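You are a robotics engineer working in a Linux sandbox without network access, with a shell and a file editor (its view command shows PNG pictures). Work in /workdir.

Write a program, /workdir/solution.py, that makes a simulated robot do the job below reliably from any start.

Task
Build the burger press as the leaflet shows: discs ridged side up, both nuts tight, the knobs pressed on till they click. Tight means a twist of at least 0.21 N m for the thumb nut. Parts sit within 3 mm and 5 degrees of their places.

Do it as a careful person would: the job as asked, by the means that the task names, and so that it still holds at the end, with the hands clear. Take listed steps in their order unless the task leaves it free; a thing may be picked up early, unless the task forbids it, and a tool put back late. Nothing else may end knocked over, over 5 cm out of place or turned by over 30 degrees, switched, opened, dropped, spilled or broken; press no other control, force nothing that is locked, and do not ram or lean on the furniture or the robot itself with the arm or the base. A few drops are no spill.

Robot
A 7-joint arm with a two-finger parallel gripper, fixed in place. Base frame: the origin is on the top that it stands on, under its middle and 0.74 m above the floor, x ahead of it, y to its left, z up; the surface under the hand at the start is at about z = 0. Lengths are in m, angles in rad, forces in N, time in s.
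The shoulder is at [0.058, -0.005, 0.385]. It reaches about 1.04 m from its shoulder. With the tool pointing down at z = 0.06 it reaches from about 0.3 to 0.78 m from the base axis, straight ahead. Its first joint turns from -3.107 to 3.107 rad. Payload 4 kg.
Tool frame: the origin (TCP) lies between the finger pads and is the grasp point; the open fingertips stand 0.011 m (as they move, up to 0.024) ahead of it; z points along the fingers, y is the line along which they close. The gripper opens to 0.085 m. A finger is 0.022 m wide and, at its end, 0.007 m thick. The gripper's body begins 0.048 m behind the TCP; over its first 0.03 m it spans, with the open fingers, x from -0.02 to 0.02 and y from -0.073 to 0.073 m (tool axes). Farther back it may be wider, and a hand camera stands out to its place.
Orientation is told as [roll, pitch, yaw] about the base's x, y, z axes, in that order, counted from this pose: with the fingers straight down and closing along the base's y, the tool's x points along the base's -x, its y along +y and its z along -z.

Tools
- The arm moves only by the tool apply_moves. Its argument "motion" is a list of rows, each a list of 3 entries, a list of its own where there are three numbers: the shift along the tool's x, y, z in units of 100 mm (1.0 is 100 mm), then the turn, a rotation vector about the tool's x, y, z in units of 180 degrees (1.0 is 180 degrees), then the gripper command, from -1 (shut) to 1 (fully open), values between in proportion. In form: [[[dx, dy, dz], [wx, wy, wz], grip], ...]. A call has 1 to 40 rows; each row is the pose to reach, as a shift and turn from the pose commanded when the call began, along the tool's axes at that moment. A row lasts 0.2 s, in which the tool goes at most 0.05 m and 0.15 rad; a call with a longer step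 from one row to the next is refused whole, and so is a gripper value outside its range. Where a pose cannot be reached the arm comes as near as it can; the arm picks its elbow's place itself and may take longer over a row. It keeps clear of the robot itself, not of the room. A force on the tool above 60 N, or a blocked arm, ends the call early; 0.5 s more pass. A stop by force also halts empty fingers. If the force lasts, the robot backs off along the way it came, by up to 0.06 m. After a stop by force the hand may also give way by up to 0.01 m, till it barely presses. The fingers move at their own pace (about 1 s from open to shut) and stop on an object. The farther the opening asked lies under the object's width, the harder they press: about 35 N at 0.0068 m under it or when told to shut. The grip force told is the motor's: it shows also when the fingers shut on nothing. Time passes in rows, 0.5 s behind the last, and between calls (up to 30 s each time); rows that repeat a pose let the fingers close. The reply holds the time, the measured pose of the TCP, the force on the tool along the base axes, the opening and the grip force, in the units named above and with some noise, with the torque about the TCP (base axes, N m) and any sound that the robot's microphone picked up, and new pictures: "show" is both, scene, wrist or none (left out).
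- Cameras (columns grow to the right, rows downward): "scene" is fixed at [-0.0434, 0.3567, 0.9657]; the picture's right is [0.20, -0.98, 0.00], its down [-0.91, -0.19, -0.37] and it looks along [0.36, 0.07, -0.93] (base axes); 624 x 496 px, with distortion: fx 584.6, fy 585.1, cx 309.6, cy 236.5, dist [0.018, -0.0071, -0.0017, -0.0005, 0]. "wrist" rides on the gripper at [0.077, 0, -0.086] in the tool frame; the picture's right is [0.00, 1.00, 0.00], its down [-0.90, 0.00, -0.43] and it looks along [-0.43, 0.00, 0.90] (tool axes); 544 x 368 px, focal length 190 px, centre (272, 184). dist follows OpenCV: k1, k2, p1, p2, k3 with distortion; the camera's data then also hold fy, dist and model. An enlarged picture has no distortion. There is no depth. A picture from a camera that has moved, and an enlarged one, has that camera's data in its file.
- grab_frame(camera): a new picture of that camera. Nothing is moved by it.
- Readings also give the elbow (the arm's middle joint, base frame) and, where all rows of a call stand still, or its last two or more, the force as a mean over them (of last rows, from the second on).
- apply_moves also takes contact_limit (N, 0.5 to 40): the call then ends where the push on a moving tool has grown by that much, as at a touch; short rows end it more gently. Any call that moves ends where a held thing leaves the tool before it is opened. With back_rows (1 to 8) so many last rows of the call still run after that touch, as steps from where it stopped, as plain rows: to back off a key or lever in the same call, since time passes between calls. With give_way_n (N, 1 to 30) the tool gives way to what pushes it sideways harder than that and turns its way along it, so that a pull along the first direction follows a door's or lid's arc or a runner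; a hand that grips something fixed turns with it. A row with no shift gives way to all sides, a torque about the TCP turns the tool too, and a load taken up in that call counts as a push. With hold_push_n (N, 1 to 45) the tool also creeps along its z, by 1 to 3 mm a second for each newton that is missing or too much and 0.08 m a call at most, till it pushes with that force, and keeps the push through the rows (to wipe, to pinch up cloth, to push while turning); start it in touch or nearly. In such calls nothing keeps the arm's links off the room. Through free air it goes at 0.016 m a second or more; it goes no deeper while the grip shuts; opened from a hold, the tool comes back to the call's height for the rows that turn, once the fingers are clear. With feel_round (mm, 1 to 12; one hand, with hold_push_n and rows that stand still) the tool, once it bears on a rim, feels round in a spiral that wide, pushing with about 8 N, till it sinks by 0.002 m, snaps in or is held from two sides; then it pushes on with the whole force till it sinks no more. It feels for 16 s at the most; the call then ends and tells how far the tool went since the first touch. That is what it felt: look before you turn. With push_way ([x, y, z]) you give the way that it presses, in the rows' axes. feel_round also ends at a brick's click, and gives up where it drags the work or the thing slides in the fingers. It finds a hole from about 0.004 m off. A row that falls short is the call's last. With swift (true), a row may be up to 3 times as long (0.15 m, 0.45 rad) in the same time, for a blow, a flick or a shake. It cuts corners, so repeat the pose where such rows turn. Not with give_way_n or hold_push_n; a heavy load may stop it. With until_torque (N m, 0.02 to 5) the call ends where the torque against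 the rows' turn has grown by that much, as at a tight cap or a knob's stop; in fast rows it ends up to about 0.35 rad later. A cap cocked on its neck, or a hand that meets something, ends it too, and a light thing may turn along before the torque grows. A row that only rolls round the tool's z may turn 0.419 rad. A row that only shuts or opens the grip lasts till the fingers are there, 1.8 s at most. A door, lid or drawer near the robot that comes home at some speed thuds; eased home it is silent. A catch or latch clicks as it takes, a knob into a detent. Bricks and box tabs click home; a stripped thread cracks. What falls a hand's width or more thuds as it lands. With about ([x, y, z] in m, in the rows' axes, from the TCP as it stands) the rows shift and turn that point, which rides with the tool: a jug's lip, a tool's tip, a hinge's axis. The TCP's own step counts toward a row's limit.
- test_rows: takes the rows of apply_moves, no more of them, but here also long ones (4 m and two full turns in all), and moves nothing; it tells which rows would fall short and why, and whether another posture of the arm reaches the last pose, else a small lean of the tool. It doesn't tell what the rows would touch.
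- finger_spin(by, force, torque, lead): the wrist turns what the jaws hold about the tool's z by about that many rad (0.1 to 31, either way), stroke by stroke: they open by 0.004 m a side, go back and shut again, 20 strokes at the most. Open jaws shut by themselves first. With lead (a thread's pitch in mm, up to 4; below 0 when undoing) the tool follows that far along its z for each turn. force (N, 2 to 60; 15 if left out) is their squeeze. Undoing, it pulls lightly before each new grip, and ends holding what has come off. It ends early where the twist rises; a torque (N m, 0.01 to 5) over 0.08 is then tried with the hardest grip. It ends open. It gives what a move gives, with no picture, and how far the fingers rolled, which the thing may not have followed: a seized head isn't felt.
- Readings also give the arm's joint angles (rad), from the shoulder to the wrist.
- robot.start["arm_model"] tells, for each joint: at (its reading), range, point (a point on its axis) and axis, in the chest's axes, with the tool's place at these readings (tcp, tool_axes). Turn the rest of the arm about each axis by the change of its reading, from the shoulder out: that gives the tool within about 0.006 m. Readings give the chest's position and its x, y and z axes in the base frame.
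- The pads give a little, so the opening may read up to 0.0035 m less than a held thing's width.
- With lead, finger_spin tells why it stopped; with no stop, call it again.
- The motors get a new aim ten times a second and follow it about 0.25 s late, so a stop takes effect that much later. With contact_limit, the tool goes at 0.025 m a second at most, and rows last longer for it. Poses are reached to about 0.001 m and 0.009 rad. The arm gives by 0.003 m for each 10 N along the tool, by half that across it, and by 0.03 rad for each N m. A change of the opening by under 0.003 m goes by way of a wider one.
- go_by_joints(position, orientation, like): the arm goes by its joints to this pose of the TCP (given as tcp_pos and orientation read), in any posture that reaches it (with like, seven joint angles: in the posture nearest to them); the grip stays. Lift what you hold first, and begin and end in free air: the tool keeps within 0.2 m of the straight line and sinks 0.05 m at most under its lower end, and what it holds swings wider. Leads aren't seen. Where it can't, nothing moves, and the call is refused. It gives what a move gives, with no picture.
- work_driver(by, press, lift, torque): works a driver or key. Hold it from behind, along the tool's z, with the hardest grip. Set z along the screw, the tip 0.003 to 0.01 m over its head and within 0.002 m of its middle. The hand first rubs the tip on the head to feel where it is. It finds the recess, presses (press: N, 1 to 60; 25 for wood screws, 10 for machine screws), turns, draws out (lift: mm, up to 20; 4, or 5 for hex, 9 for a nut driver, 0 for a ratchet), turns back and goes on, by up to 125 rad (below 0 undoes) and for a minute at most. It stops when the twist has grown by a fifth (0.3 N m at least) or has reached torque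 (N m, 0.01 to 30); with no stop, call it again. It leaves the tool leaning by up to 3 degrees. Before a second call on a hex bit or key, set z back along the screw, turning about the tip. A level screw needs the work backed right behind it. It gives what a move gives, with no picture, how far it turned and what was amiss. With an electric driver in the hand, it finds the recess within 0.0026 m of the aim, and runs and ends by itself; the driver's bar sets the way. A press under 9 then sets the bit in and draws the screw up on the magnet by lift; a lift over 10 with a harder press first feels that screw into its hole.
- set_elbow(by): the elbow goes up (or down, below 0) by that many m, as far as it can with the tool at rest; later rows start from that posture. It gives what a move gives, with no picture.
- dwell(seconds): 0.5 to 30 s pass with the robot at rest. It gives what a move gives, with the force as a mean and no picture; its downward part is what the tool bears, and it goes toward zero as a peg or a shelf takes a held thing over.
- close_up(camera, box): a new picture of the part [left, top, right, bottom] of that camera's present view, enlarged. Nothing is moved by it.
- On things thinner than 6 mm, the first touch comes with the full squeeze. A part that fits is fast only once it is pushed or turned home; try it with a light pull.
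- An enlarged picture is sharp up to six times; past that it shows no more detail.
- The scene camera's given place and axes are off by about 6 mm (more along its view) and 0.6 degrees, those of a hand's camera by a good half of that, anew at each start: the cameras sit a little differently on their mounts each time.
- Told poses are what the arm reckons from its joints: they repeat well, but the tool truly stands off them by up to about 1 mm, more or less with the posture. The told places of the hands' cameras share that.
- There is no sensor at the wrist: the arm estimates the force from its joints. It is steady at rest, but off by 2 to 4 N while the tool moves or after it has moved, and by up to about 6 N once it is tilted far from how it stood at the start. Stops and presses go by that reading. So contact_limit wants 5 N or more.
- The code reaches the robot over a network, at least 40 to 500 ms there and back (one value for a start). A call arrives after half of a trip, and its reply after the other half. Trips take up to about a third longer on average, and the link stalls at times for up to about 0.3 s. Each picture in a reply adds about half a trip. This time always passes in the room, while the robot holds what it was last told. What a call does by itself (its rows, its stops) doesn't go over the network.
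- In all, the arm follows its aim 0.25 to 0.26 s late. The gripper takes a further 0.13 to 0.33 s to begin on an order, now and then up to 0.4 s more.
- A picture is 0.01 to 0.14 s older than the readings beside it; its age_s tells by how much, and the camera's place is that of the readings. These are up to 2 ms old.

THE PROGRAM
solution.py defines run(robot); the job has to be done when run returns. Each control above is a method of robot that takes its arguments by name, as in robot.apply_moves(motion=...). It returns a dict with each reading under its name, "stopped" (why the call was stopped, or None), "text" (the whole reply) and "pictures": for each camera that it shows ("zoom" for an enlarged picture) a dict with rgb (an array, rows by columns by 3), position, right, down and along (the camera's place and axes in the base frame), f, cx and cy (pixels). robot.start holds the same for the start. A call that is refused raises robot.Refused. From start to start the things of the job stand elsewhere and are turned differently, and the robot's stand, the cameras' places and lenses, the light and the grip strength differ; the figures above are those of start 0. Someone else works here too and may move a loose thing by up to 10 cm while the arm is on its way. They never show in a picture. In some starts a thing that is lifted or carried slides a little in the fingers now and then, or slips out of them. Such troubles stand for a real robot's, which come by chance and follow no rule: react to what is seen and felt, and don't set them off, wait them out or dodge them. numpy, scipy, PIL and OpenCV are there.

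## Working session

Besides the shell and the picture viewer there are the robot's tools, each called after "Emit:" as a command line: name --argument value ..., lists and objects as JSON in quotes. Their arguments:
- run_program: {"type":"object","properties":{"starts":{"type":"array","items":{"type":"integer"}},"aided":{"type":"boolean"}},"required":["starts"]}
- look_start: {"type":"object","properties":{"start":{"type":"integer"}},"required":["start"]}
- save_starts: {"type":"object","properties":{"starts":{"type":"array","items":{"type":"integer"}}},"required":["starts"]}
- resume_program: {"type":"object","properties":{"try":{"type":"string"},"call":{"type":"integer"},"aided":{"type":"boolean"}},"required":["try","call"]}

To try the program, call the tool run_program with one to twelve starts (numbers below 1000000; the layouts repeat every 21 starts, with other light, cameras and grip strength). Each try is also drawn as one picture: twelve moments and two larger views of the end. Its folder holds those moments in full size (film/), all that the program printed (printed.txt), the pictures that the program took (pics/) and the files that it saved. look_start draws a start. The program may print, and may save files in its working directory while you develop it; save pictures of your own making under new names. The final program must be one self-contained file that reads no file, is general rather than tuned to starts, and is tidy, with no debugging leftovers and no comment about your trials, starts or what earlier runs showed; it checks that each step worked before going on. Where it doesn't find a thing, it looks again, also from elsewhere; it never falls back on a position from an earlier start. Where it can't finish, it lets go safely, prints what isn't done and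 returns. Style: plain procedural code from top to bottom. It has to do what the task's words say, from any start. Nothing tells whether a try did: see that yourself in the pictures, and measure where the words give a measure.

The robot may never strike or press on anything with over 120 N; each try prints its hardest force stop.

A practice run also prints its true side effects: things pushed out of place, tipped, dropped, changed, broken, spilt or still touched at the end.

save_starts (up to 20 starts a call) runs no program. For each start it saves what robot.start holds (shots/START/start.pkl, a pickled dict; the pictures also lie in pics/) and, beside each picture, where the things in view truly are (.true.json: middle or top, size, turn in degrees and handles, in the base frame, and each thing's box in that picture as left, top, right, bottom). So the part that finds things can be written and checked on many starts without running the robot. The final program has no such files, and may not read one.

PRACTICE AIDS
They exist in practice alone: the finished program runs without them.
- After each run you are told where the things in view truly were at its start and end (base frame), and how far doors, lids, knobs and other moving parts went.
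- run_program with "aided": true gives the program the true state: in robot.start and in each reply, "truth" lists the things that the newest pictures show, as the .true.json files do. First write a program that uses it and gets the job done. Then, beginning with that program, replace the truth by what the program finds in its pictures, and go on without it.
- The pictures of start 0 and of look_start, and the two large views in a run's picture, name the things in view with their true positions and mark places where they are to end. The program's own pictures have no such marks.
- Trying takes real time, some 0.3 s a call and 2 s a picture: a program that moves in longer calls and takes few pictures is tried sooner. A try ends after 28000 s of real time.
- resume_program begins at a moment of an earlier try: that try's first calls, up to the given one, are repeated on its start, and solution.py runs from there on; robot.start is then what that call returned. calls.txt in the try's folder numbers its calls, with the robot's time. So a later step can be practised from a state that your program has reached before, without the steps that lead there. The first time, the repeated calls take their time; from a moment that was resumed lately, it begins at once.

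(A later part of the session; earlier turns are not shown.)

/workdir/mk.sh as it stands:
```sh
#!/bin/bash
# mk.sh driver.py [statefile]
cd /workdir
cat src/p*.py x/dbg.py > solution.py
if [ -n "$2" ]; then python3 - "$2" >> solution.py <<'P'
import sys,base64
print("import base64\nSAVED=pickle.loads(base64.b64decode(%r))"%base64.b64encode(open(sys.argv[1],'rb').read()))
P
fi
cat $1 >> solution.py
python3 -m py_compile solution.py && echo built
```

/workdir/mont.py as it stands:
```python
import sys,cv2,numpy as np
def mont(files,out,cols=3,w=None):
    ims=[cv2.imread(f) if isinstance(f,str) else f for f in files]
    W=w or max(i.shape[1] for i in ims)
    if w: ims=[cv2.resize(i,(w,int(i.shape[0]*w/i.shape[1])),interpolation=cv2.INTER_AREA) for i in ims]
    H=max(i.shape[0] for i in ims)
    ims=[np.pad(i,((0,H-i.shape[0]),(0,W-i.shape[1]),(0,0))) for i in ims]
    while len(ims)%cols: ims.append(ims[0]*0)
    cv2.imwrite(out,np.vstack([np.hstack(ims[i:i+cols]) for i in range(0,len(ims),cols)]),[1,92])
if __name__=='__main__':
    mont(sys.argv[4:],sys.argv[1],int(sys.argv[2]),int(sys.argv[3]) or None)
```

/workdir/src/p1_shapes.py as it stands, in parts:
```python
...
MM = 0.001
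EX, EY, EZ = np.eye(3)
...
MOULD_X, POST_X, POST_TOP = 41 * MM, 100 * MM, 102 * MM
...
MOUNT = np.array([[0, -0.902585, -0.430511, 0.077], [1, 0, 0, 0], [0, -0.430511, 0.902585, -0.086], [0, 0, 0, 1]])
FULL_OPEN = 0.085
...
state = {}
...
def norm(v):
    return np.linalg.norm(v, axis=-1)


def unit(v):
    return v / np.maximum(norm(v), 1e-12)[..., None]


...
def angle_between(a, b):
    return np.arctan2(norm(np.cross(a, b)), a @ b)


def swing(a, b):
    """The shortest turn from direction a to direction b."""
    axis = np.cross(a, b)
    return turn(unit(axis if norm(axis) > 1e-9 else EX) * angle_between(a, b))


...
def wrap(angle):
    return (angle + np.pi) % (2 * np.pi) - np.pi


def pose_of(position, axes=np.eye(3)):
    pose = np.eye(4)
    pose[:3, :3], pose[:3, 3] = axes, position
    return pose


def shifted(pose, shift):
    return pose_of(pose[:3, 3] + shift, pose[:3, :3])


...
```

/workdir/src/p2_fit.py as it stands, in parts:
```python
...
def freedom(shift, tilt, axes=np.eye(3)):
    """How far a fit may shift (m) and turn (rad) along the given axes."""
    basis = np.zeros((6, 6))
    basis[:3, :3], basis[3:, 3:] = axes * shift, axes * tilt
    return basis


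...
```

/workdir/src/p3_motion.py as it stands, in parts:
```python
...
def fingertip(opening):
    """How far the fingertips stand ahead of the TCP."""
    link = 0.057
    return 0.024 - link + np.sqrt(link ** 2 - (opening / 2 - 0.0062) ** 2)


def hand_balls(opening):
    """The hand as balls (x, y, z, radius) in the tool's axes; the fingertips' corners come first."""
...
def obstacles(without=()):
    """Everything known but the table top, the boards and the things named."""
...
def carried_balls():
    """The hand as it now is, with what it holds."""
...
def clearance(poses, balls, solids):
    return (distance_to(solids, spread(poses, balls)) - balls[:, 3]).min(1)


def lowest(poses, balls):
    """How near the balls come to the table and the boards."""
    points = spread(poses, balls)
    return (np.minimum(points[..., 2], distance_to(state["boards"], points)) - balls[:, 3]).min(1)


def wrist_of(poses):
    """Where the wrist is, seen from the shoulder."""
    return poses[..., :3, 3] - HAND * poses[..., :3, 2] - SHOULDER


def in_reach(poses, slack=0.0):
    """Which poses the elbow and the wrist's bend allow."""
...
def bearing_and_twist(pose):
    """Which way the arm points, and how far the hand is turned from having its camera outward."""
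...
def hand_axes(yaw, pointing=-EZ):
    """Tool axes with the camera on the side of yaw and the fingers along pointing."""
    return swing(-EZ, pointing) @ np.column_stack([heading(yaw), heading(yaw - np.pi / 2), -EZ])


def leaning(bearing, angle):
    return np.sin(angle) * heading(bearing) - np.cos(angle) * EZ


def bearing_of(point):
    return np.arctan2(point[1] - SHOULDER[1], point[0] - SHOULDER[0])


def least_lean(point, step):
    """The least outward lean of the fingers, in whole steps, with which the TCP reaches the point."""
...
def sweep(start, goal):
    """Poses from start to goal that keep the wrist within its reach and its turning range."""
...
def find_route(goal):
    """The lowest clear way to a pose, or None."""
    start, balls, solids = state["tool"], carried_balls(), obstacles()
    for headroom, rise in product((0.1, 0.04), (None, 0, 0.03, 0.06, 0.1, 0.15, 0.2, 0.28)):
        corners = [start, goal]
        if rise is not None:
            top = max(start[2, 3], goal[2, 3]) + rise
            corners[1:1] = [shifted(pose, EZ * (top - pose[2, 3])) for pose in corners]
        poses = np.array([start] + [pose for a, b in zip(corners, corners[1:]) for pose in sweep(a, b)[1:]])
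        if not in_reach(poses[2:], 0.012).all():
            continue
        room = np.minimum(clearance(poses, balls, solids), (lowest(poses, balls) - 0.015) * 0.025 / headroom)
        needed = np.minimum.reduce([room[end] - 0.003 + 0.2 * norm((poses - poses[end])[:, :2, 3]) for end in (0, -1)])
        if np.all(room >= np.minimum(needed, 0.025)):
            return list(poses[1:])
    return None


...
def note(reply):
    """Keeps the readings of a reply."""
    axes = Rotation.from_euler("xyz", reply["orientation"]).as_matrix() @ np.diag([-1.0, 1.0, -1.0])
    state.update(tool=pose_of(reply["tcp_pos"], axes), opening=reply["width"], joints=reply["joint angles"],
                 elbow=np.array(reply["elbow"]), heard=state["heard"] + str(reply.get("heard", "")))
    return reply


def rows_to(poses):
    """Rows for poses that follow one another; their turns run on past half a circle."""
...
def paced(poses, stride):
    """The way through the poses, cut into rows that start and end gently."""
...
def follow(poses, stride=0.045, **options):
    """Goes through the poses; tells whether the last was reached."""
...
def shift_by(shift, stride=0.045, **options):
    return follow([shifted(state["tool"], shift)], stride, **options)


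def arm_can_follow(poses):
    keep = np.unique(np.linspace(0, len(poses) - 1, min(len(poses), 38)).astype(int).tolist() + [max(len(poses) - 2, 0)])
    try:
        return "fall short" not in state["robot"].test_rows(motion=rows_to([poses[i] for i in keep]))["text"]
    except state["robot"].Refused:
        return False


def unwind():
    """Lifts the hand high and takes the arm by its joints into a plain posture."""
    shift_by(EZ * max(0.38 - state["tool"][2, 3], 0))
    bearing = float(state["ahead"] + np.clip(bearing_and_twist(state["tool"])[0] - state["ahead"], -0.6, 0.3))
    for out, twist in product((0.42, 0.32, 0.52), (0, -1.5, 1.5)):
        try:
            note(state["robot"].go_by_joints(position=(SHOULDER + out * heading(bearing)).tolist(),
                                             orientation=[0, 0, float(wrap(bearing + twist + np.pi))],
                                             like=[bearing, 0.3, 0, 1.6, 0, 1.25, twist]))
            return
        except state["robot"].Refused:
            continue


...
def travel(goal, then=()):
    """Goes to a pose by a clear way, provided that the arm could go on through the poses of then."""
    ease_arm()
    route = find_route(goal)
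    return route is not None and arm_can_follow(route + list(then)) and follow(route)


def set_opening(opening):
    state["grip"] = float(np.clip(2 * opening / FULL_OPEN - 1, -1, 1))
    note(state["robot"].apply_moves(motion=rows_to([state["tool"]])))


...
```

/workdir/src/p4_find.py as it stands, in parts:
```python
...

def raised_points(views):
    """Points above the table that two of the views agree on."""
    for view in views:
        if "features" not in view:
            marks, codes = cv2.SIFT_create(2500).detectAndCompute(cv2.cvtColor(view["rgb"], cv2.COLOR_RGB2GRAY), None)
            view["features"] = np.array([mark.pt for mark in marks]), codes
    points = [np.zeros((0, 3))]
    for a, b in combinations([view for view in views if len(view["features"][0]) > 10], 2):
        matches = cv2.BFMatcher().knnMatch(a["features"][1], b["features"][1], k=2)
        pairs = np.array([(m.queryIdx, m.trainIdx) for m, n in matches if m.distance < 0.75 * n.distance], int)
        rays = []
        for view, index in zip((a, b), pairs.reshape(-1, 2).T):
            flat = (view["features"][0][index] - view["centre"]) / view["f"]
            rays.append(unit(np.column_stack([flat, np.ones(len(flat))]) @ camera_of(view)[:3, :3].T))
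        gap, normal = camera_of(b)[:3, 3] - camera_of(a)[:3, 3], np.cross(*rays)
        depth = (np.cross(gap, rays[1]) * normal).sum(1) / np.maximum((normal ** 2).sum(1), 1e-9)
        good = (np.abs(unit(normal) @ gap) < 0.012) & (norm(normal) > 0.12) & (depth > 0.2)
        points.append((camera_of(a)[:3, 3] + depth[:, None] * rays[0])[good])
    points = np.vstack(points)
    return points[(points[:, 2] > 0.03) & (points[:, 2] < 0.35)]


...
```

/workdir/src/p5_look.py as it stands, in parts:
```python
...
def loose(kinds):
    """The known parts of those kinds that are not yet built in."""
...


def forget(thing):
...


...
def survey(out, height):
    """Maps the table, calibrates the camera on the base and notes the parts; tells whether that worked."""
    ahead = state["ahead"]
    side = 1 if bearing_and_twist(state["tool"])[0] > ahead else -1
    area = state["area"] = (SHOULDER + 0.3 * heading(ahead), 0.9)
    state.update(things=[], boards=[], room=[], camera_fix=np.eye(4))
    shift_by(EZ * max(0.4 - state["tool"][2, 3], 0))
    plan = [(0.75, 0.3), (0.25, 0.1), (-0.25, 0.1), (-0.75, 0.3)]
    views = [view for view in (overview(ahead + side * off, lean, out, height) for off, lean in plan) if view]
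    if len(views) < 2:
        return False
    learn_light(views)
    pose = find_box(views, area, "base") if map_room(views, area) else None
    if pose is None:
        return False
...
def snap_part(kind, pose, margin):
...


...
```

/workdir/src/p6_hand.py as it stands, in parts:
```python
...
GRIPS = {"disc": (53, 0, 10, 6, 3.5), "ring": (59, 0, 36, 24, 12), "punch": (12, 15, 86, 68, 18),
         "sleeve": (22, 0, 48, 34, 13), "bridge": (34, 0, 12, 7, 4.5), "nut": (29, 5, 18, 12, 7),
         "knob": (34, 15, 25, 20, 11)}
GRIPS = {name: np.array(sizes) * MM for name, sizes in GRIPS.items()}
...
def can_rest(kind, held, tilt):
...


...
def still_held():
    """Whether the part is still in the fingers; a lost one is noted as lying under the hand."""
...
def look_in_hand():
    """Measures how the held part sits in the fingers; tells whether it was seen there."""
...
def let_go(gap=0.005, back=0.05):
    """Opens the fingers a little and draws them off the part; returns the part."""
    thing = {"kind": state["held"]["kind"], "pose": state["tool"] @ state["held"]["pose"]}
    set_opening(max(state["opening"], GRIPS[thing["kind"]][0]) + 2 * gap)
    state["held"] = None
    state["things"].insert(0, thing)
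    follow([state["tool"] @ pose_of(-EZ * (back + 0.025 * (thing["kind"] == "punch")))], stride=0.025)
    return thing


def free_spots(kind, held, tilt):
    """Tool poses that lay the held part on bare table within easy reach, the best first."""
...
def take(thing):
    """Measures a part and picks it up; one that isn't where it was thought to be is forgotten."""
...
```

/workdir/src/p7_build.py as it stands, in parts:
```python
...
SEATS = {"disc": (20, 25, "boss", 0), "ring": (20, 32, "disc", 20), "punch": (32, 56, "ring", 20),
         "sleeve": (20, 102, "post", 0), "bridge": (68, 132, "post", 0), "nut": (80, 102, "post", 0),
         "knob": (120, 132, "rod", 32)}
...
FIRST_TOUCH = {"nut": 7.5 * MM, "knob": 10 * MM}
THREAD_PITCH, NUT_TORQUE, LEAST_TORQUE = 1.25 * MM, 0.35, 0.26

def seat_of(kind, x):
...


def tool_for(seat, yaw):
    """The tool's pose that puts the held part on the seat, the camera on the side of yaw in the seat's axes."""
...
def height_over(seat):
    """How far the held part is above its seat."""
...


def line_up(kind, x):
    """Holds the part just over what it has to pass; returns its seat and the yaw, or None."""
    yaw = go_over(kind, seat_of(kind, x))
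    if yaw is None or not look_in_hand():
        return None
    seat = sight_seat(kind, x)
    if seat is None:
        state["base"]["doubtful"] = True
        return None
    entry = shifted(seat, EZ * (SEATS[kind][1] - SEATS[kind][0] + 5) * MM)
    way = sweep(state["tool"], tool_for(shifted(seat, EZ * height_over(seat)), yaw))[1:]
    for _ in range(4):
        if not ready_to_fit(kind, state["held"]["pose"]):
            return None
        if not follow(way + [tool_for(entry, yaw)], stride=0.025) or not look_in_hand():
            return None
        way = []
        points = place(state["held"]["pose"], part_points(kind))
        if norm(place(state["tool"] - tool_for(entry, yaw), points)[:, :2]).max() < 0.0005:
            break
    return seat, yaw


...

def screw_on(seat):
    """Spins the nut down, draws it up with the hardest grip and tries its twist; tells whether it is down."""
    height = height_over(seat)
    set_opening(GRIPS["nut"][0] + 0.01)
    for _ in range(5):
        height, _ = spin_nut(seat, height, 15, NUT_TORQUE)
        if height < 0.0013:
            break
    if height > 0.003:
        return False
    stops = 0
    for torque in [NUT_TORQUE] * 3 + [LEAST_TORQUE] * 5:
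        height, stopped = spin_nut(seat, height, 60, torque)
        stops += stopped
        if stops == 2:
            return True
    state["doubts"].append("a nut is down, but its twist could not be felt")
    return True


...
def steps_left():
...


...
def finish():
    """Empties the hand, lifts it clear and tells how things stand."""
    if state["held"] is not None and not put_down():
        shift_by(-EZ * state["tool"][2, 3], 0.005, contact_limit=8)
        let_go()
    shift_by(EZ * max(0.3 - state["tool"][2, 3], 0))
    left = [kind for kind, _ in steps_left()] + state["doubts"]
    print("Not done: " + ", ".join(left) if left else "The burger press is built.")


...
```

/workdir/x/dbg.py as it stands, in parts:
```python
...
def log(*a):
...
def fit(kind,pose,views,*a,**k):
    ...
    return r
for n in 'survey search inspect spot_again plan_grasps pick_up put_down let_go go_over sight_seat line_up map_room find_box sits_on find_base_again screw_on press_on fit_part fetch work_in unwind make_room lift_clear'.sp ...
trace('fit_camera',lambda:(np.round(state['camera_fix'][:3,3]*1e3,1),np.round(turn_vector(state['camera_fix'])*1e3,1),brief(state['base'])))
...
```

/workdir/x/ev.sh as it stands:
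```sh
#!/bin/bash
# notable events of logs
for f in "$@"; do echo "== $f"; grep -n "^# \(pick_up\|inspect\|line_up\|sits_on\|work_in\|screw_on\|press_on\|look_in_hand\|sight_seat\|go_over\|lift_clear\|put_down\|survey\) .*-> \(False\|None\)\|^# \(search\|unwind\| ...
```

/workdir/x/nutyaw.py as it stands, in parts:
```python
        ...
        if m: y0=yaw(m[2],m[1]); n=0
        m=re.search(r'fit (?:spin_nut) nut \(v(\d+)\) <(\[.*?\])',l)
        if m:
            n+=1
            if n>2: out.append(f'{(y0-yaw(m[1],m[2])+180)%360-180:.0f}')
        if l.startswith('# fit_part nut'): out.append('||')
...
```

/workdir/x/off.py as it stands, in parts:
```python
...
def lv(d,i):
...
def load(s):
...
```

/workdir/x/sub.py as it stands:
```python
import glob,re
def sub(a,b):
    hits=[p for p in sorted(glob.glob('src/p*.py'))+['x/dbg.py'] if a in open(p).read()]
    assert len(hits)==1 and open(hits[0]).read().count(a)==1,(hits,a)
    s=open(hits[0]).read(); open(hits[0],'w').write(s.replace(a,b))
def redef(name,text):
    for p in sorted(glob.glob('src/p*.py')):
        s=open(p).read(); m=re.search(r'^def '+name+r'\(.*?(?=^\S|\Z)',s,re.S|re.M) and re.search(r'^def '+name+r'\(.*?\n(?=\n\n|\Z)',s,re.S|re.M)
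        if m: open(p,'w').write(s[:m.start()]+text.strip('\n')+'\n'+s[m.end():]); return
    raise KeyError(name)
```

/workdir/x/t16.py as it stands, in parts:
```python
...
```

```bash
cd /workdir && export OMP_NUM_THREADS=1 OPENBLAS_NUM_THREADS=1
python3 - <<'E'
exec(open('x/sub.py').read())
sub('THREAD_PITCH, NUT_TORQUE, LEAST_TORQUE = 1.25 * MM, 0.35, 0.26','THREAD_PITCH = 1.25 * MM\nTIGHT, AMPLE = 0.21, 0.35')
redef('spin_nut','''
def round_nut(seat, height, yaw):
    """Centres the open fingers on a nut that stands so high above its seat."""
    width, knurl = GRIPS["nut"][:2]
    tips = seat[:3, 3] + EZ * (height + knurl)
    way = leaning(bearing_of(tips), least_lean(tips + EZ * fingertip(width), 0.02))
    goal = pose_of(tips + (EZ + way) * 0.0065 - way * fingertip(width), hand_axes(yaw, way))
    follow(sweep(state["tool"], goal)[1:])
    state["held"]["pose"] = np.linalg.inv(state["tool"]) @ shifted(seat, EZ * height)


def spin_down(seat):
    """Spins the nut down its thread; tells whether it is seen to be down."""
    height, thread = height_over(seat), FIRST_TOUCH["nut"] + 0.4 * MM
    set_opening(GRIPS["nut"][0] + 0.01)
    for _ in range(8):
        round_nut(seat, height, np.arctan2(state["tool"][1, 0], state["tool"][0, 0]))
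        angle = float(min(2 * np.pi * (max(height, thread) + 0.3 * MM) / THREAD_PITCH, 15))
        reply = note(state["robot"].finger_spin(by=angle, torque=AMPLE, lead=THREAD_PITCH / MM))
        sunk = reply.get("fingers rolled", 0) * THREAD_PITCH / (2 * np.pi)
        expected = shifted(seat, EZ * max(height - sunk, 0))
        seen = fit("nut", expected, [snap_part("nut", expected, 0.012)], freedom([0.0002, 0.0002, 0.002], 0), 0.004)
        height, thread = max(seen[2, 3] - seat[2, 3], 0), thread - sunk
        if height < 1.2 * MM and (thread < 0 or "rose to the torque" in str(reply["stopped"])):
            return True
        height = max(height, thread - 0.4 * MM)
    return height < 2.5 * MM


def draw_up(seat):
    """Turns the nut on with the hardest grip till the twist is ample or the fingers slide; returns the twist."""
    round_nut(seat, 0, bearing_of(seat[:3, 3]) + 0.4)
    rest = state["robot"].dwell(seconds=1)["wrist_torque"][2]
    set_opening(0)
    readings, twist = [0, 0], 0
    while twist < AMPLE and len(readings) < 16:
        reply = note(state["robot"].apply_moves(motion=[[[0, 0, 0], [0, 0, 0.06 / np.pi], -1]]))
        readings.append(reply["wrist_torque"][2] - rest)
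        twist = max(twist, np.mean(readings[-3:]))
    set_opening(GRIPS["nut"][0] + 0.01)
    return twist
''')
redef('screw_on','''
def screw_on(seat):
    """Spins the nut down and tightens it; tells whether it is down."""
    if not spin_down(seat):
        return False
    if not any(draw_up(seat) > TIGHT for _ in range(6)):
        state["doubts"].append("a nut is down, but not felt to be tight")
    return True
''')
sub('''    set_opening(max(state["opening"], GRIPS[thing["kind"]][0]) + 2 * gap)
''','''    if state["grip"] == -1:
        set_opening(max(state["opening"], GRIPS[thing["kind"]][0]) + 2 * gap)
''')
sub('''            marks, codes = cv2.SIFT_create(2500).detectAndCompute(cv2.cvtColor(view["rgb"], cv2.COLOR_RGB2GRAY), None)
            view["features"] = np.array([mark.pt for mark in marks]), codes
''','''            view["features"] = features_of(view["rgb"])
''')
sub('''def raised_points(views):''','''def features_of(rgb):
    """The pixels and codes of a picture's distinctive spots, found strip by strip to spare memory."""
    grey, pixels, codes = cv2.cvtColor(rgb, cv2.COLOR_RGB2GRAY), [], []
    for left in range(0, grey.shape[1] - 40, 400):
        marks, found = cv2.SIFT_create(1000).detectAndCompute(grey[:, left:left + 412], None)
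        pixels += [np.add(mark.pt, [left, 0]) for mark in marks]
        codes += list(found) if marks else []
    return np.array(pixels), np.array(codes)


def raised_points(views):''')
sub('screw_on press_on','screw_on spin_down draw_up press_on')
E
python3 x/t16.py | grep -v "^ *\[" | tail -4; cat x/t_room.py | head -30; cat > x/t1.py <<'E'
exec(open('x/off.py').read())
d='runs/021_start1'
f=sorted(glob.glob(d+'/state_*.pkl'),key=lambda f:int(f.split('_')[-1][:-4]))[-1]
state.update(pickle.load(open(f,'rb')))
v=lv(d,108); state['tool']=v['told']@np.linalg.inv(MOUNT); state['opening']=.0355; state['joints']=[-0.2,1.4,0.2,0.4,-0.3,1.5,1.2]
b=loose(['bridge'])[0]; forget(b)
held=pose_of([.0006,-.001,.0256],swing(-EZ,unit(np.array([.003,.207,-.978])))@hand_axes(0).T)
state['held']=dict(kind='bridge',pose=held)
tilts = [0, 0.1, 0.2, 0.35, np.pi / 2, 1.2, np.pi, angle_between(held[:3, 2], -EZ)]
print([can_rest('bridge',held,t) for t in tilts]); S=free_spots('bridge',held,0); print(len(S),norm(wrist_of(state['tool'])),in_reach(state['tool'],.012))
print([find_route(shifted(t,EZ*.04)) is not None for t in S[:60:4]])
E
python3 x/t1.py
```

```text
True 1.201059103012085 280.964
(array([[-0.705,  0.372, -0.603,  0.684],
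exec(open('x/off.py').read())
from multiprocessing import Pool
cv2.setNumThreads(1)
def bearing(s):
    st=pickle.load(open(f'shots/{s}/start.pkl','rb'))
    class R: start=st
    state['robot']=R; return work_bearing()
def one(s):
    d,wide,T,out=load(s); fix,got=pickle.load(open(f'x/cache/fine{s}.pkl','rb')); state['camera_fix']=fix if len(sys.argv)<2 else np.eye(4)
    W=[lv(d,i) for i in wide]; o=others(s); t0=time.time(); area=(SHOULDER+.3*heading(bearing(s)),.9)
    learn_light(W); ok=map_room(W,area)
    if not ok: return f'{s} FAIL'
    L=tpose(o['press leaflet']); foot=state['front']; front=0; e=np.linalg.inv(L)@state['room'][0][0]
    txt=f"{s} foot {np.round(e[:2,3]*1e3)} {np.degrees(e[1,0]):.1f} {[round(float(local(foot,P[:3,3])[0]),2) for P,h in state['room'][2:]]}"
    for k,t in (('base',[t for t in T if t['name']=='press base'][0]),('dark board',o['mould board']),('pale board',o['press parts board'])):
        P=find_box(W,area,k)
        if P is None: txt+=' NONE'; continue
        e=np.linalg.inv(tpose(t))@P; a=np.degrees(turn_vector(e)[2]); a=a if k=='pale board' else (a+90)%180-90
        txt+=f' | {norm(e[:2,3])*1e3:.1f} {a:.1f}'
    if len(sys.argv)<2: pickle.dump({k:state[k] for k in('room','front','cast')}|{'area':area},open(f'x/cache/room{s}.pkl','wb'))
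    return txt+f' {time.time()-t0:.0f}s'
if __name__=='__main__':
    for l in Pool(2).map(one,range(21)): print(l)
[np.False_, np.True_, np.True_, np.True_, np.False_, np.False_, np.False_, np.True_]
282 0.7182514177053004 True
[False, False, False, False, False, False, False, False, False, False, False, False, False, False, False]
```

```bash
cd /workdir && f(){ sed -E "s/ F=[^ ]*//; s/ T=[^ ]*//; s/ g=[^ ]*//; s/ cpu [0-9.]*//" | cut -c1-${1:-210}; }; sed -n '492,499p;509,514p' runs/021_start14/log.txt | f; echo; sed -n 50,60p runs/021_start17/log.txt | f; echo;  sed -n 589,594p runs/021_start17/log.txt | f; echo; sed -n 552,562p runs/021_start13/log.txt | f;  sed -n 567,578p runs/021_start13/log.txt | f; sed -n 617,627p runs/021_start13/log.txt | f
```

```text
[368] apply_ 1  t=530.9 p=[0.5317,0.1717,0.0296] o=[0.005,0.763,-3.104] w=0.0279 q=[-1.9,-1.5,-2.2,2.2,-2.8,0.9,1.6]
[369] apply_ 5  t=532.7 p=[0.5113,0.1711,0.0659] o=[0.005,0.763,-3.104] w=0.0279 q=[-1.9,-1.4,-2.1,2.3,-2.8,0.9,1.7]
# lift_clear -> True  v113
# pick_up nut<[548.5,172.2,6.0] z[-0.691,-0.017,0.723]> s0.62 -> True  v113
# look_in_hand -> True ('nut<[-4.3,0.1,28.2] z[-0.005,-0.002,-1.0]>', [0.68, 0.68, 0.68, 0.68, 0.32, 0.48]) v114
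# fetch nut -> True  v114
[371] set_el 0 {'by': 0.3} t=535.5 p=[0.5115,0.1712,0.0656] o=[0.004,0.763,-3.104] w=0.0279 q=[-2.1,-1.2,-2.4,2.3,-3.1,0.8,2.2] out of reach, approached as far as the arm can: row 1
[372] apply_ 9  t=540.2 p=[0.512,0.1705,0.3799] o=[0.002,0.763,-3.112] w=0.0279 q=[-1.5,-0.8,-1.3,2.1,-1.3,0.8,0.8]
# unwind -> None  v114
[383] apply_ 14  t=547.4 p=[0.3641,0.1347,0.1556] o=[0.0,-0.002,-1.578] w=0.0279 q=[-2.0,-0.8,-2.0,2.2,-1.0,0.9,2.3]
# go_over nut <[364.5,170.1,80.0] z[0.0,0.0,1.0]> -> 0  v114
# look_in_hand -> True ('nut<[-4.5,0.1,28.3] z[0.003,-0.001,-1.0]>', [0.79, 0.79, 0.79, 0.79, 0.37, 0.8]) v115
   fit sight_seat post (v116) <[364.8,170.0,0.0] z[0.0,0.0,1.0]> moved [ 0.3 -0.1 -0. ] [0.7329]
# sight_seat nut -0.1 -> <[364.8,170.0,80.0] z[0.0,0.0,1.0]>  v116

[67] apply_ 1  t=98.2 p=[0.0204,0.2943,0.0293] o=[0.134,-0.227,-0.649] w=0.0528 q=[1.9,0.9,-0.1,2.2,1.3,0.3,-0.7]
[68] apply_ 5  t=100.0 p=[0.0136,0.2956,0.0718] o=[0.134,-0.225,-0.649] w=0.0528 q=[1.8,0.8,-0.3,2.2,1.1,0.5,-0.5]
# lift_clear -> True  v16
# pick_up disc<[29.9,291.5,6.0] z[-0.262,0.027,0.965]> s0.66 -> True  v16
# look_in_hand -> True ('disc<[-3.4,-0.3,24.4] z[-0.027,-0.008,-1.0]>', [0.74, 0.74, 0.74, 0.74, 0.32, 0.51]) v17
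# fetch disc -> True  v17
# go_over disc <[409.4,129.9,20.0] z[0.0,0.0,1.0]> -> None  v17
# line_up disc -0.041 -> None  v17
# fit_part disc -0.041 -> None  v17
CHECKPOINT disc 69
[71] apply_ 5  t=103.4 p=[-0.0741,0.3278,0.0634] o=[-0.005,-0.028,-0.522] w=0.0528 q=[1.7,0.8,-0.4,2.1,1.0,0.4,-0.3]

# put_down -> True  v141
[446] set_el 0 {'by': 0.3} t=1042.7 p=[0.4183,0.0709,0.1595] o=[-0.005,0.0,2.707] w=0.0528 q=[0.7,0.6,0.8,2.1,2.4,-0.7,-3.0] out of reach, approached as far as the arm can: row 1
[447] apply_ 7  t=1044.8 p=[0.4183,0.0711,0.3796] o=[-0.005,0.002,2.709] w=0.0528 q=[1.2,0.6,1.7,1.8,2.5,-1.5,-3.0]
[448] go_by_ 0 {'position': [0.457312321321709, 0.13617238826559158, 0.385], 'orientation': [0, 0, -2.8114056119245214], 'like': [0.3301870416652717, 0.3, 0, 1.6, 0, 1.25, 0]} t=1059.5 p=[0.4572,0.1367,0.3844] 
# unwind -> None  v141
[450] apply_ 10  t=1062.7 p=[0.5848,0.3486,0.1255] o=[-0.005,0.0,2.988] w=0.0528 q=[0.6,1.0,0.1,1.1,-0.1,1.0,-0.7]

[412] apply_ 1  t=630.6 p=[0.1436,-0.0915,0.1424] o=[0.602,0.014,0.866] w=0.0355 q=[-0.2,0.8,0.8,2.4,-0.6,0.9,-0.8]
[414] apply_ 14  t=634.1 p=[0.1799,-0.0582,0.0755] o=[0.416,-0.433,2.531] w=0.0355 q=[0.2,0.9,0.3,2.4,-0.2,0.4,-0.2]
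   fit nudged nut (v134) <[149.8,-75.8,4.0] z[-0.221,0.47,0.855]> moved [-0.3 -0.3  0. ] [0.7584]
[416] apply_ 1  t=635.1 p=[0.1662,-0.0601,0.0561] o=[0.422,-0.438,2.536] w=0.0355 q=[0.1,1.0,0.3,2.4,-0.2,0.4,-0.2]
[417] apply_ 1 {'contact_limit': 9} t=636.7 p=[0.1532,-0.0637,0.0348] o=[0.415,-0.431,2.531] w=0.0355 q=[0.1,1.1,0.3,2.4,-0.3,0.2,-0.1]
[418] apply_ 1  t=638.1 p=[0.1541,-0.0635,0.0351] o=[0.415,-0.433,2.531] w=0.0288 q=[0.1,1.1,0.3,2.4,-0.3,0.2,-0.1]
[419] apply_ 5  t=639.6 p=[0.1701,-0.0602,0.0742] o=[0.415,-0.433,2.531] w=0.0076 q=[0.2,0.9,0.3,2.4,-0.2,0.4,-0.2]
[420] dwell 0 {'seconds': 1} t=641.2 p=[0.1698,-0.0601,0.0741] o=[0.415,-0.433,2.531] w=0.0 q=[0.2,0.9,0.3,2.4,-0.2,0.4,-0.2]
[421] apply_ 1  t=643.2 p=[0.1699,-0.0601,0.074] o=[0.415,-0.433,2.531] w=0.0852 q=[0.2,0.9,0.3,2.4,-0.2,0.4,-0.2]
# lift_clear -> False  v134
# pick_up nut<[150.1,-75.5,4.0] z[-0.221,0.47,0.855]> s0.66 -> False  v134
# spot_again nut<[165.8,-72.1,0.0] z[0.0,0.0,1.0]> v136 -> <[168.9,-22.4,-4.0] z[-0.011,0.015,1.0]>  v136
   fit nudged nut (v137) <[167.9,-21.3,17.7] z[0.003,0.001,-1.0]> moved [0. 0. 0.] [0.7471]
[428] apply_ 16  t=649.8 p=[0.2342,-0.0568,0.1276] o=[-0.304,0.012,-1.735] w=0.0852 q=[-0.5,0.6,-0.2,2.4,0.3,0.5,1.3]
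   fit nudged nut (v138) <[168.3,-21.3,17.7] z[0.004,-0.001,-1.0]> moved [0.1 0.  0. ] [0.7769]
   fit nudged nut (v137) <[168.0,-21.3,17.7] z[0.004,-0.001,-1.0]> moved [-0.2 -0.   0. ] [0.7454]
   fit nudged nut (v138) <[168.3,-21.3,17.7] z[0.004,-0.001,-1.0]> moved [0.1 0.  0. ] [0.7769]
# inspect nut<[168.1,-21.3,17.7] z[0.004,-0.001,-1.0]> -> True  v138
# plan_grasps nut<[168.1,-21.3,17.7] z[0.004,-0.001,-1.0]> -> ((<[171.3,-8.9,26.9] z[-0.193,-0.741,-0.643]> 0.035) (<[171.8,-7.3,23.3] z[-0.219,-0.838,-0.5]> 0.035))  v138
[430] apply_ 1  t=652.6 p=[0.2341,-0.057,0.1275] o=[-0.304,0.012,-1.737] w=0.0355 q=[-0.5,0.6,-0.2,2.4,0.3,0.5,1.3]
[431] test 17: the arm would meet the robot's body; short by 0.014 m and 0.0 rad; no clear posture reaches the last pose from here; it does with the tool turned by [0.052, 0.157, -0.209] rad about the base axes
[432] test hort: row 21, 22, 23, 24, 25, 26, 27, 28, 29, 30, 31, 32, 33, 34 (row 21: joint 2, 7 at its end (1 is at the shoulder); short by 0.003 m and 0.07 rad; another posture of the arm reaches the last pose
# pick_up nut<[168.1,-21.3,17.7] z[0.004,-0.001,-1.0]> -> False  v138
# plan_grasps nut<[168.2,-21.4,18.4] z[0.006,-0.002,-1.0]> -> ((<[176.5,-29.9,27.0] z[-0.443,0.459,-0.77]> 0.043) (<[174.0,-31.8,27.0] z[-0.309,0.56,-0.769]> 0.043) (<[174.3,-11.1,26.9] z[-0.324,-0.554,-0.767]>
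[462] apply_ 6  t=685.9 p=[0.1969,-0.0513,0.0616] o=[-0.002,-0.698,2.344] w=0.046 q=[-0.5,1.0,0.1,2.2,-0.4,0.7,0.2]
   fit nudged nut (v146) <[169.0,-22.5,18.4] z[0.006,-0.002,-1.0]> moved [ 0.8 -1.1  0. ] [0.7363]
[464] apply_ 1  t=686.8 p=[0.1858,-0.0393,0.0441] o=[0.004,-0.689,2.342] w=0.046 q=[-0.5,1.1,0.1,2.2,-0.4,0.6,0.2]
[465] apply_ 1 {'contact_limit': 9} t=688.3 p=[0.1769,-0.0298,0.0267] o=[-0.003,-0.696,2.337] w=0.046 q=[-0.6,1.1,0.1,2.3,-0.4,0.5,0.2]
[466] apply_ 1  t=689.7 p=[0.1769,-0.0301,0.0271] o=[-0.002,-0.696,2.337] w=0.0288 q=[-0.6,1.1,0.1,2.3,-0.4,0.5,0.2]
[467] apply_ 5  t=691.3 p=[0.1908,-0.0446,0.0639] o=[-0.003,-0.696,2.339] w=0.0168 q=[-0.5,1.0,0.1,2.2,-0.4,0.6,0.2]
[468] dwell 0 {'seconds': 1} t=692.9 p=[0.1906,-0.0443,0.0638] o=[-0.003,-0.698,2.337] w=0.0 q=[-0.5,1.0,0.1,2.2,-0.4,0.6,0.2]
[469] apply_ 1  t=695.0 p=[0.1907,-0.0443,0.0637] o=[-0.003,-0.697,2.337] w=0.0852 q=[-0.5,1.0,0.1,2.2,-0.4,0.6,0.2]
# lift_clear -> False  v146
# pick_up nut<[168.2,-21.4,18.4] z[0.006,-0.002,-1.0]> -> False  v146
```

```bash
cd /workdir && export OMP_NUM_THREADS=1 OPENBLAS_NUM_THREADS=1 && grep -c "def draw_up\|def features_of" src/p4_find.py src/p7_build.py && cat > x/t17.py <<'E'
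exec(open('x/off.py').read())
d='runs/021_start17'
f=sorted(glob.glob(d+'/state_*.pkl'),key=lambda f:int(f.split('_')[-1][:-4]))[1]; print(f)
state.update(pickle.load(open(f,'rb')))
start=state['tool']; print(start,norm(wrist_of(start)),norm(wrist_of(start)[:2]),bearing_and_twist(start),state['joints'])
seat=seat_of('disc',-MOULD_X); goal=shifted(tool_for(seat,0),EZ*.095)@pose_of(-EX*.04)
balls,solids=carried_balls(),obstacles()
for rise in (0,.06,.15,.28):
    corners=[start,goal]; top=max(start[2,3],goal[2,3])+rise
    corners[1:1]=[shifted(p,EZ*(top-p[2,3])) for p in corners]
    poses=np.array([start]+[p for a,b in zip(corners,corners[1:]) for p in sweep(a,b)[1:]])
    print(rise,in_reach(poses,.012).astype(int),(clearance(poses,balls,solids)*1e3).round().astype(int),np.argmin([clearance(poses,balls,[s]).min() for s in solids]))
E
python3 x/t17.py
```

```text
src/p4_find.py:1
src/p7_build.py:1
runs/021_start17/state_69.pkl
[[-0.778  0.574  0.256  0.014]
 [ 0.588  0.809 -0.029  0.296]
 [-0.223  0.128 -0.966  0.072]
 [ 0.     0.     0.     1.   ]] 0.32966522584796093 0.3293612291324902 (np.float64(1.9622734184718231), np.float64(0.5469937198756005)) [1.77, 0.808, -0.26, 2.248, 1.084, 0.475, -0.517]
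0 [1 1 1 1 1 1 1 1 1 1 1 1 1 1 1 1 1 1 1 1 1 1 1] [  5   5   5   5  -6  -9  -1  19  31  34  48  65  86 102  93  95 101  79  55  33  16  14  14] 4
0.06 [1 1 1 1 1 1 1 1 1 1 1 1 1 1 1 1 1 1 1 1 1 1 1 1 1 1 1 1] [  5   5   5   5   5   5   5  -6  -9  -4   8  30  55  81  94 109 124 137 137 127 108  92  80  75  74  54  34  14] 4
0.15 [1 1 1 1 1 1 1 1 1 1 1 1 1 1 1 1 1 1 1 1 1 1 1 1 1 1 1 1 1 1 1 1 1 1 1] [  5   5   5   5   5   5   5   5   5   5  -6  -9  -4   8  25  46  69  94 119 134 142 152 165 179 173 167 164 164 143 121 100  78  57  36  14] 4
0.28 [1 1 1 1 1 1 1 1 1 1 1 1 1 1 1 1 1 1 1 1 1 1 1 1 1 1 1 1 1 1 1 1 1 1 1 1 1 1 1 1 1 1 1 1 1] [  5   5   5   5   5   5   5   5   5   5   5   5   5   5   5  -6  -9  -4   8  25  46  69  94 119 140 147 158 170 184 200 217 235 254 251 247 224 201 177 154 131 107  84  61  37  14] 4
```

```bash
cd /workdir && export OMP_NUM_THREADS=1 OPENBLAS_NUM_THREADS=1 && python3 - <<'E'
exec(open('x/sub.py').read())
redef('sweep','''
def with_span(pose, near, far):
    """The pose, shifted in or out till the wrist's distance from the shoulder lies between near and far."""
    wrist = wrist_of(pose)
    out = norm(wrist[:2])
    limits = np.sqrt(np.maximum(np.array([near, far]) ** 2 - wrist[2] ** 2, 0.16 ** 2))
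    return shifted(pose, unit(wrist * [1, 1, 0]) * (np.clip(out, *limits) - out))


def easy_span(*poses):
    """The wrist's comfortable distances from the shoulder, widened to take in the poses."""
    spans = norm(wrist_of(np.array(poses)))
    return min(0.285, spans.min()), max(0.7, spans.max())


def raised_to(pose, height):
    return with_span(shifted(pose, EZ * max(height - pose[2, 3], 0)), *easy_span(pose))


def sweep(start, goal):
    """Poses after start up to goal that keep the wrist within its reach and its turning range."""
    (bearing_a, twist_a), (bearing_b, twist_b) = bearing_and_twist(start), bearing_and_twist(goal)
    wound = state["joints"][4] + state["joints"][6]
    yaw_a, yaw_b = bearing_a + wound + wrap(twist_a - wound), bearing_b + twist_b
    count = int(max(norm(goal[:3, 3] - start[:3, 3]) / 0.025, abs(yaw_b - yaw_a) / 0.15,
                    angle_between(start[:3, 2], goal[:3, 2]) / 0.1)) + 2
    poses = []
    for s in np.linspace(0, 1, count)[1:]:
        blend = (1 - s) * start + s * goal
        pose = pose_of(blend[:3, 3], hand_axes(yaw_a + s * (yaw_b - yaw_a), unit(blend[:3, 2])))
        poses.append(with_span(pose, *easy_span(start, goal)))
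    return poses
''')
sub('''    for headroom, rise in product((0.1, 0.04), (None, 0, 0.03, 0.06, 0.1, 0.15, 0.2, 0.28)):
        corners = [start, goal]
        if rise is not None:
            top = max(start[2, 3], goal[2, 3]) + rise
            corners[1:1] = [shifted(pose, EZ * (top - pose[2, 3])) for pose in corners]
        poses = np.array([start] + [pose for a, b in zip(corners, corners[1:]) for pose in sweep(a, b)[1:]])
''','''    rises = (None, 0, 0.03, 0.06, 0.1, 0.15, 0.2, 0.28)
    for (headroom, detour), rise in product(((0.1, 0), (0.1, 0.42), (0.04, 0), (0.04, 0.52)), rises):
        corners = [start, goal]
        if rise is not None:
            corners[1:1] = [raised_to(pose, max(start[2, 3], goal[2, 3]) + rise) for pose in corners]
            corners[2:2] = [with_span(pose, detour, 1) for pose in corners[1:3] if detour]
        poses = np.array([start] + [pose for a, b in zip(corners, corners[1:]) for pose in sweep(a, b)])
''')
sub('follow(sweep(state["tool"], goal)[1:])','follow(sweep(state["tool"], goal))')
sub('EZ * height_over(seat)), yaw))[1:]','EZ * height_over(seat)), yaw))')
sub('shift_by(EZ * max(0.38 - state["tool"][2, 3], 0))','follow([raised_to(state["tool"], 0.38)])')
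sub('shift_by(EZ * max(0.4 - state["tool"][2, 3], 0))','follow([raised_to(state["tool"], 0.4)])')
sub('shift_by(EZ * max(0.3 - state["tool"][2, 3], 0))','follow([raised_to(state["tool"], 0.3)])')
E
python3 x/t1.py | tail -1; cat >> x/t17.py <<'E'
t=time.time(); r=find_route(goal); print(r is not None and len(r),time.time()-t)
E
python3 x/t17.py | tail -1; sed -i "s/state\['robot'\]=R; return work_bearing()/return work_bearing(st['pictures']['scene'])/" x/t_room.py; python3 x/t_room.py raw
```

```text
[True, True, True, True, True, True, True, True, True, True, True, True, True, True, True]
34 0.06980776786804199
0 foot [-5. 78.] 0.5 [-0.31, -1.48, 1.79] | 5.1 -0.2 | 6.0 -0.2 | 6.1 -0.2 3s
1 foot [ 6. 72.] -0.6 [-0.31, -1.85, 1.68] | 3.1 -0.3 | 2.7 -0.5 | 5.7 -0.5 4s
2 foot [-0. 74.] 0.1 [-0.31, -1.76, 1.79] | 3.3 -0.0 | 4.9 0.2 | 5.7 0.1 4s
3 foot [ 1. 64.] -0.2 [-0.31, -1.71, 1.79] | 6.0 0.1 | 5.0 0.5 | 4.5 -0.2 4s
4 foot [ 4. 68.] 0.3 [-0.31, -1.83, 1.72] | 6.1 0.2 | 6.4 0.1 | 2.5 -0.0 4s
5 foot [-2. 66.] 0.9 [-0.31, -1.83, 1.7] | 5.3 0.5 | 4.7 -0.3 | 5.3 0.3 4s
6 foot [-1. 75.] -0.2 [-0.31, -1.87, 1.65] | 3.0 0.3 | 3.5 0.1 | 5.1 0.2 3s
7 foot [-0. 73.] 0.4 [-0.31, -1.84, 1.74] | 1.0 -0.1 | 1.6 0.1 | 2.4 0.2 4s
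8 foot [ 1. 72.] 0.0 [-0.31, -1.53, 1.79] | 1.8 0.0 | 1.7 -0.0 | 0.7 -0.1 4s
9 foot [ 1. 67.] 0.1 [-0.31, -1.82, 1.75] | 2.7 -0.0 | 1.6 0.4 | 2.1 0.0 4s
10 foot [ 1. 74.] 0.4 [-0.31, -1.59, 1.79] | 6.4 0.1 | 9.2 0.3 | 5.8 0.1 4s
11 foot [-0. 71.] -0.5 [-0.31, -1.7, 1.78] | 5.0 0.0 | 2.1 -0.7 | 4.2 -0.2 4s
12 foot [ 0. 71.] -0.1 [-0.31, -1.79, 1.78] | 0.8 -0.9 | 2.1 -0.5 | 0.8 -0.3 4s
13 foot [ 6. 73.] -0.2 [-0.31, -1.7, 1.79] | 3.1 0.0 | 6.6 -0.1 | 2.9 -0.1 4s
14 foot [ 4. 81.] 0.1 [-0.31, -1.85, 1.65] | 8.2 0.3 | 6.6 0.6 | 10.6 0.5 4s
15 foot [ 6. 70.] 0.4 [-0.31, -1.81, 1.68] | 8.8 -0.0 | 11.7 -0.5 | 9.6 0.0 4s
16 foot [-3. 71.] -0.2 [-0.31, -1.69, 1.52] | 3.2 -0.3 | 3.3 0.1 | 3.1 0.1 2s
17 foot [ 1. 72.] -0.3 [-0.31, -1.86, 1.62] | 2.3 0.3 | 0.6 0.1 | 2.6 0.2 3s
18 foot [ 5. 71.] -0.2 [-0.31, -1.73, 1.79] | 5.0 -0.4 | 6.6 -0.3 | 5.6 -0.3 4s
19 foot [-1. 65.] 0.0 [-0.31, -1.64, 1.8] | 5.4 0.0 | 7.1 0.1 | 5.3 0.4 4s
20 foot [-3. 70.] 0.2 [-0.31, -1.88, 1.67] | 4.2 0.3 | 5.5 0.2 | 6.0 0.0 4s
```

```bash
cd /workdir && python3 - <<'E'
import pickle
for i in (25,28,29,31,33):
    t=pickle.load(open(f'runs/021_start13/w{i:03d}.pkl','rb'))['truth']
    print(i,[(x['centre'],x['tilt']) for x in t if 'disc' in x['name']])
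E
grep -n "disc" survey.txt | grep -v "tilt 0\b" | head -8 | cut -c1-200; cat x/show.py; python3 mont.py v/a.jpg 3 1200 runs/021_start13/w0{28,29,30,31,33,34}.png
```

```text
25 [([0.363, -0.003, 0.026], 0), ([0.52, 0.221, 0.058], 0)]
28 [([0.363, -0.003, 0.026], 0), ([0.464, 0.161, 0.006], 0)]
29 [([0.363, -0.003, 0.026], 0), ([0.464, 0.161, 0.006], 0)]
31 [([0.363, -0.003, 0.026], 0), ([0.464, 0.161, 0.05], 0)]
33 [([0.363, -0.003, 0.026], 0), ([0.392, 0.028, 0.122], 1)]
11:  ridged disc        [0.129, 0.633, 0.006] r=0.65 sz=[0.053, 0.053, 0.012] yaw=-141.0 tilt=0 z=[0.0, 0.012] sw 
12:  ridged disc        [0.138, 0.538, 0.006] r=0.56 sz=[0.053, 0.053, 0.012] yaw=-7.0 tilt=0 z=[0.0, 0.012] sw 
28:  ridged disc        [0.222, -0.068, 0.006] r=0.23 sz=[0.053, 0.053, 0.012] yaw=3.0 tilt=0 z=[0.0, 0.012] sw 
29:  ridged disc        [0.441, 0.136, 0.006] r=0.46 sz=[0.053, 0.053, 0.012] yaw=15.0 tilt=0 z=[0.0, 0.012] sw 
45:  ridged disc        [0.241, -0.051, 0.006] r=0.25 sz=[0.053, 0.053, 0.012] yaw=-40.0 tilt=0 z=[0.0, 0.012] sw 
46:  ridged disc        [0.468, 0.084, 0.006] r=0.48 sz=[0.053, 0.053, 0.012] yaw=126.0 tilt=0 z=[0.0, 0.012] sw 
62:  ridged disc        [0.135, 0.269, 0.006] r=0.30 sz=[0.053, 0.053, 0.012] yaw=94.0 tilt=0 z=[0.0, 0.012] sw 
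63:  ridged disc        [0.215, 0.538, 0.014] r=0.58 sz=[0.053, 0.053, 0.012] yaw=-98.0 tilt=0 z=[0.008, 0.02] sw 
# show.py run:view ... draws the pose logged next after that view
exec(open('x/off.py').read())
import re
ims=[]
for a in sys.argv[1:]:
    d,i=a.split(':'); d='runs/'+d.replace('_','_start'); i=int(i)
    v=lv(d,i); state['camera_fix']=v['fix']
    for l in open(d+'/log.txt'):
        m=re.search(r'# inspect (\w+)<(\[.*?\]) z(\[.*?\]).* v(\d+)$',l)
        if m and int(m[4])>=i: break
    P=pose_of(np.array(eval(m[2]))/1e3,swing(EZ,unit(np.array(eval(m[3])))))
    t=min((t for t in v['truth'] or [] if NAMES.get(t['name'])==m[1]),key=lambda t:norm(t['centre']-P[:3,3]),default=None)
    print(a,m[1],part_middle(m[1],P),round(np.degrees(np.arccos(P[2,2]))),t and (t['centre'],t['tilt']))
    ims.append(draw(v,m[1],P,260,1.6,text=a))
mont(ims,'v/a.jpg',min(5,len(ims)),260)
```

View /workdir/v/a.jpg

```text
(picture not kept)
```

```bash
cd /workdir && cat > x/drop.py <<'E'
RNG=[]; DROPPED=set(); PDROP=.4; PFLIP=.4
_go_over=go_over
def rng():
    if not RNG: RNG.append(np.random.default_rng(int(abs(state['camera_fix'][0,3])*1e8)))
    return RNG[0]
def go_over(kind,seat):
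    step=steps_left()[0]
    if step not in DROPPED:
        DROPPED.add(step)
        if rng().random()<(PDROP if kind not in('ring','punch','bridge') else .55):
            tools=[tool_for(seat,y) for y in (0,np.pi)]
            t=min(tools,key=lambda t:abs(bearing_and_twist(t)[1]))
            route=find_route(shifted(t,EZ*(max(SEATS[kind][1]+25,115)*MM-seat[2,3]))@pose_of(-EX*.04))
            if route and arm_can_follow(route):
                rows=rows_to(paced(route,.045)[:40]); k=int(rng().uniform(.15,1)*len(rows)); rows=rows[:k+4]
                for r in rows[k:]: r[2]=float(min(2*(GRIPS[kind][0]+.02)/FULL_OPEN-1,1))
                note(state['robot'].apply_moves(motion=rows)); state['robot'].dwell(seconds=1); set_opening(0); log('# DROP',kind,state['tool'][:3,3])
                if not still_held(): return None
    return _go_over(kind,seat)
_fetch2=fetch
def fetch(kind):
    global ways_to_hold
    if kind=='disc' and 'flip' not in DROPPED:
        DROPPED.add('flip')
        if rng().random()<PFLIP:
            w=ways_to_hold; ways_to_hold=lambda k:[(c-9*abs(h[0,2]),h) for c,h in w(k) if abs(h[0,2])>.7]
            ok=take(loose(['disc'])[0]) and look_in_hand(); ways_to_hold=w
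            if ok:
                h=state['held']['pose']
                for tool in free_spots(kind,h,2.05)[:60:4]:
                    tool=shifted(tool,EZ*max(.003,.006-lowest([tool],hand_balls(.07))[0]))
                    if travel(shifted(tool,EZ*.04),then=[tool]):
                        follow([tool],.01); let_go(.008); log('# DROP flip',state['tool'][:3,3]); DROPPED.add(steps_left()[0]); break
    return _fetch2(kind)
E
sed -i 's/^# \\(search/^# \\(DROP\\|search/; s/\^# \\(search/^# \\(DROP\\|search/' x/ev.sh; grep -c DROP x/ev.sh; sed -i 's/fit (?:spin_nut)/fit (?:spin_down|nudged)/; s/if n>2: out/if n>2 and "80.0\]" in l or "spin_down" in l and n>2: out/' x/nutyaw.py; ./mk.sh x/drop.py
```

```text
1
built
```

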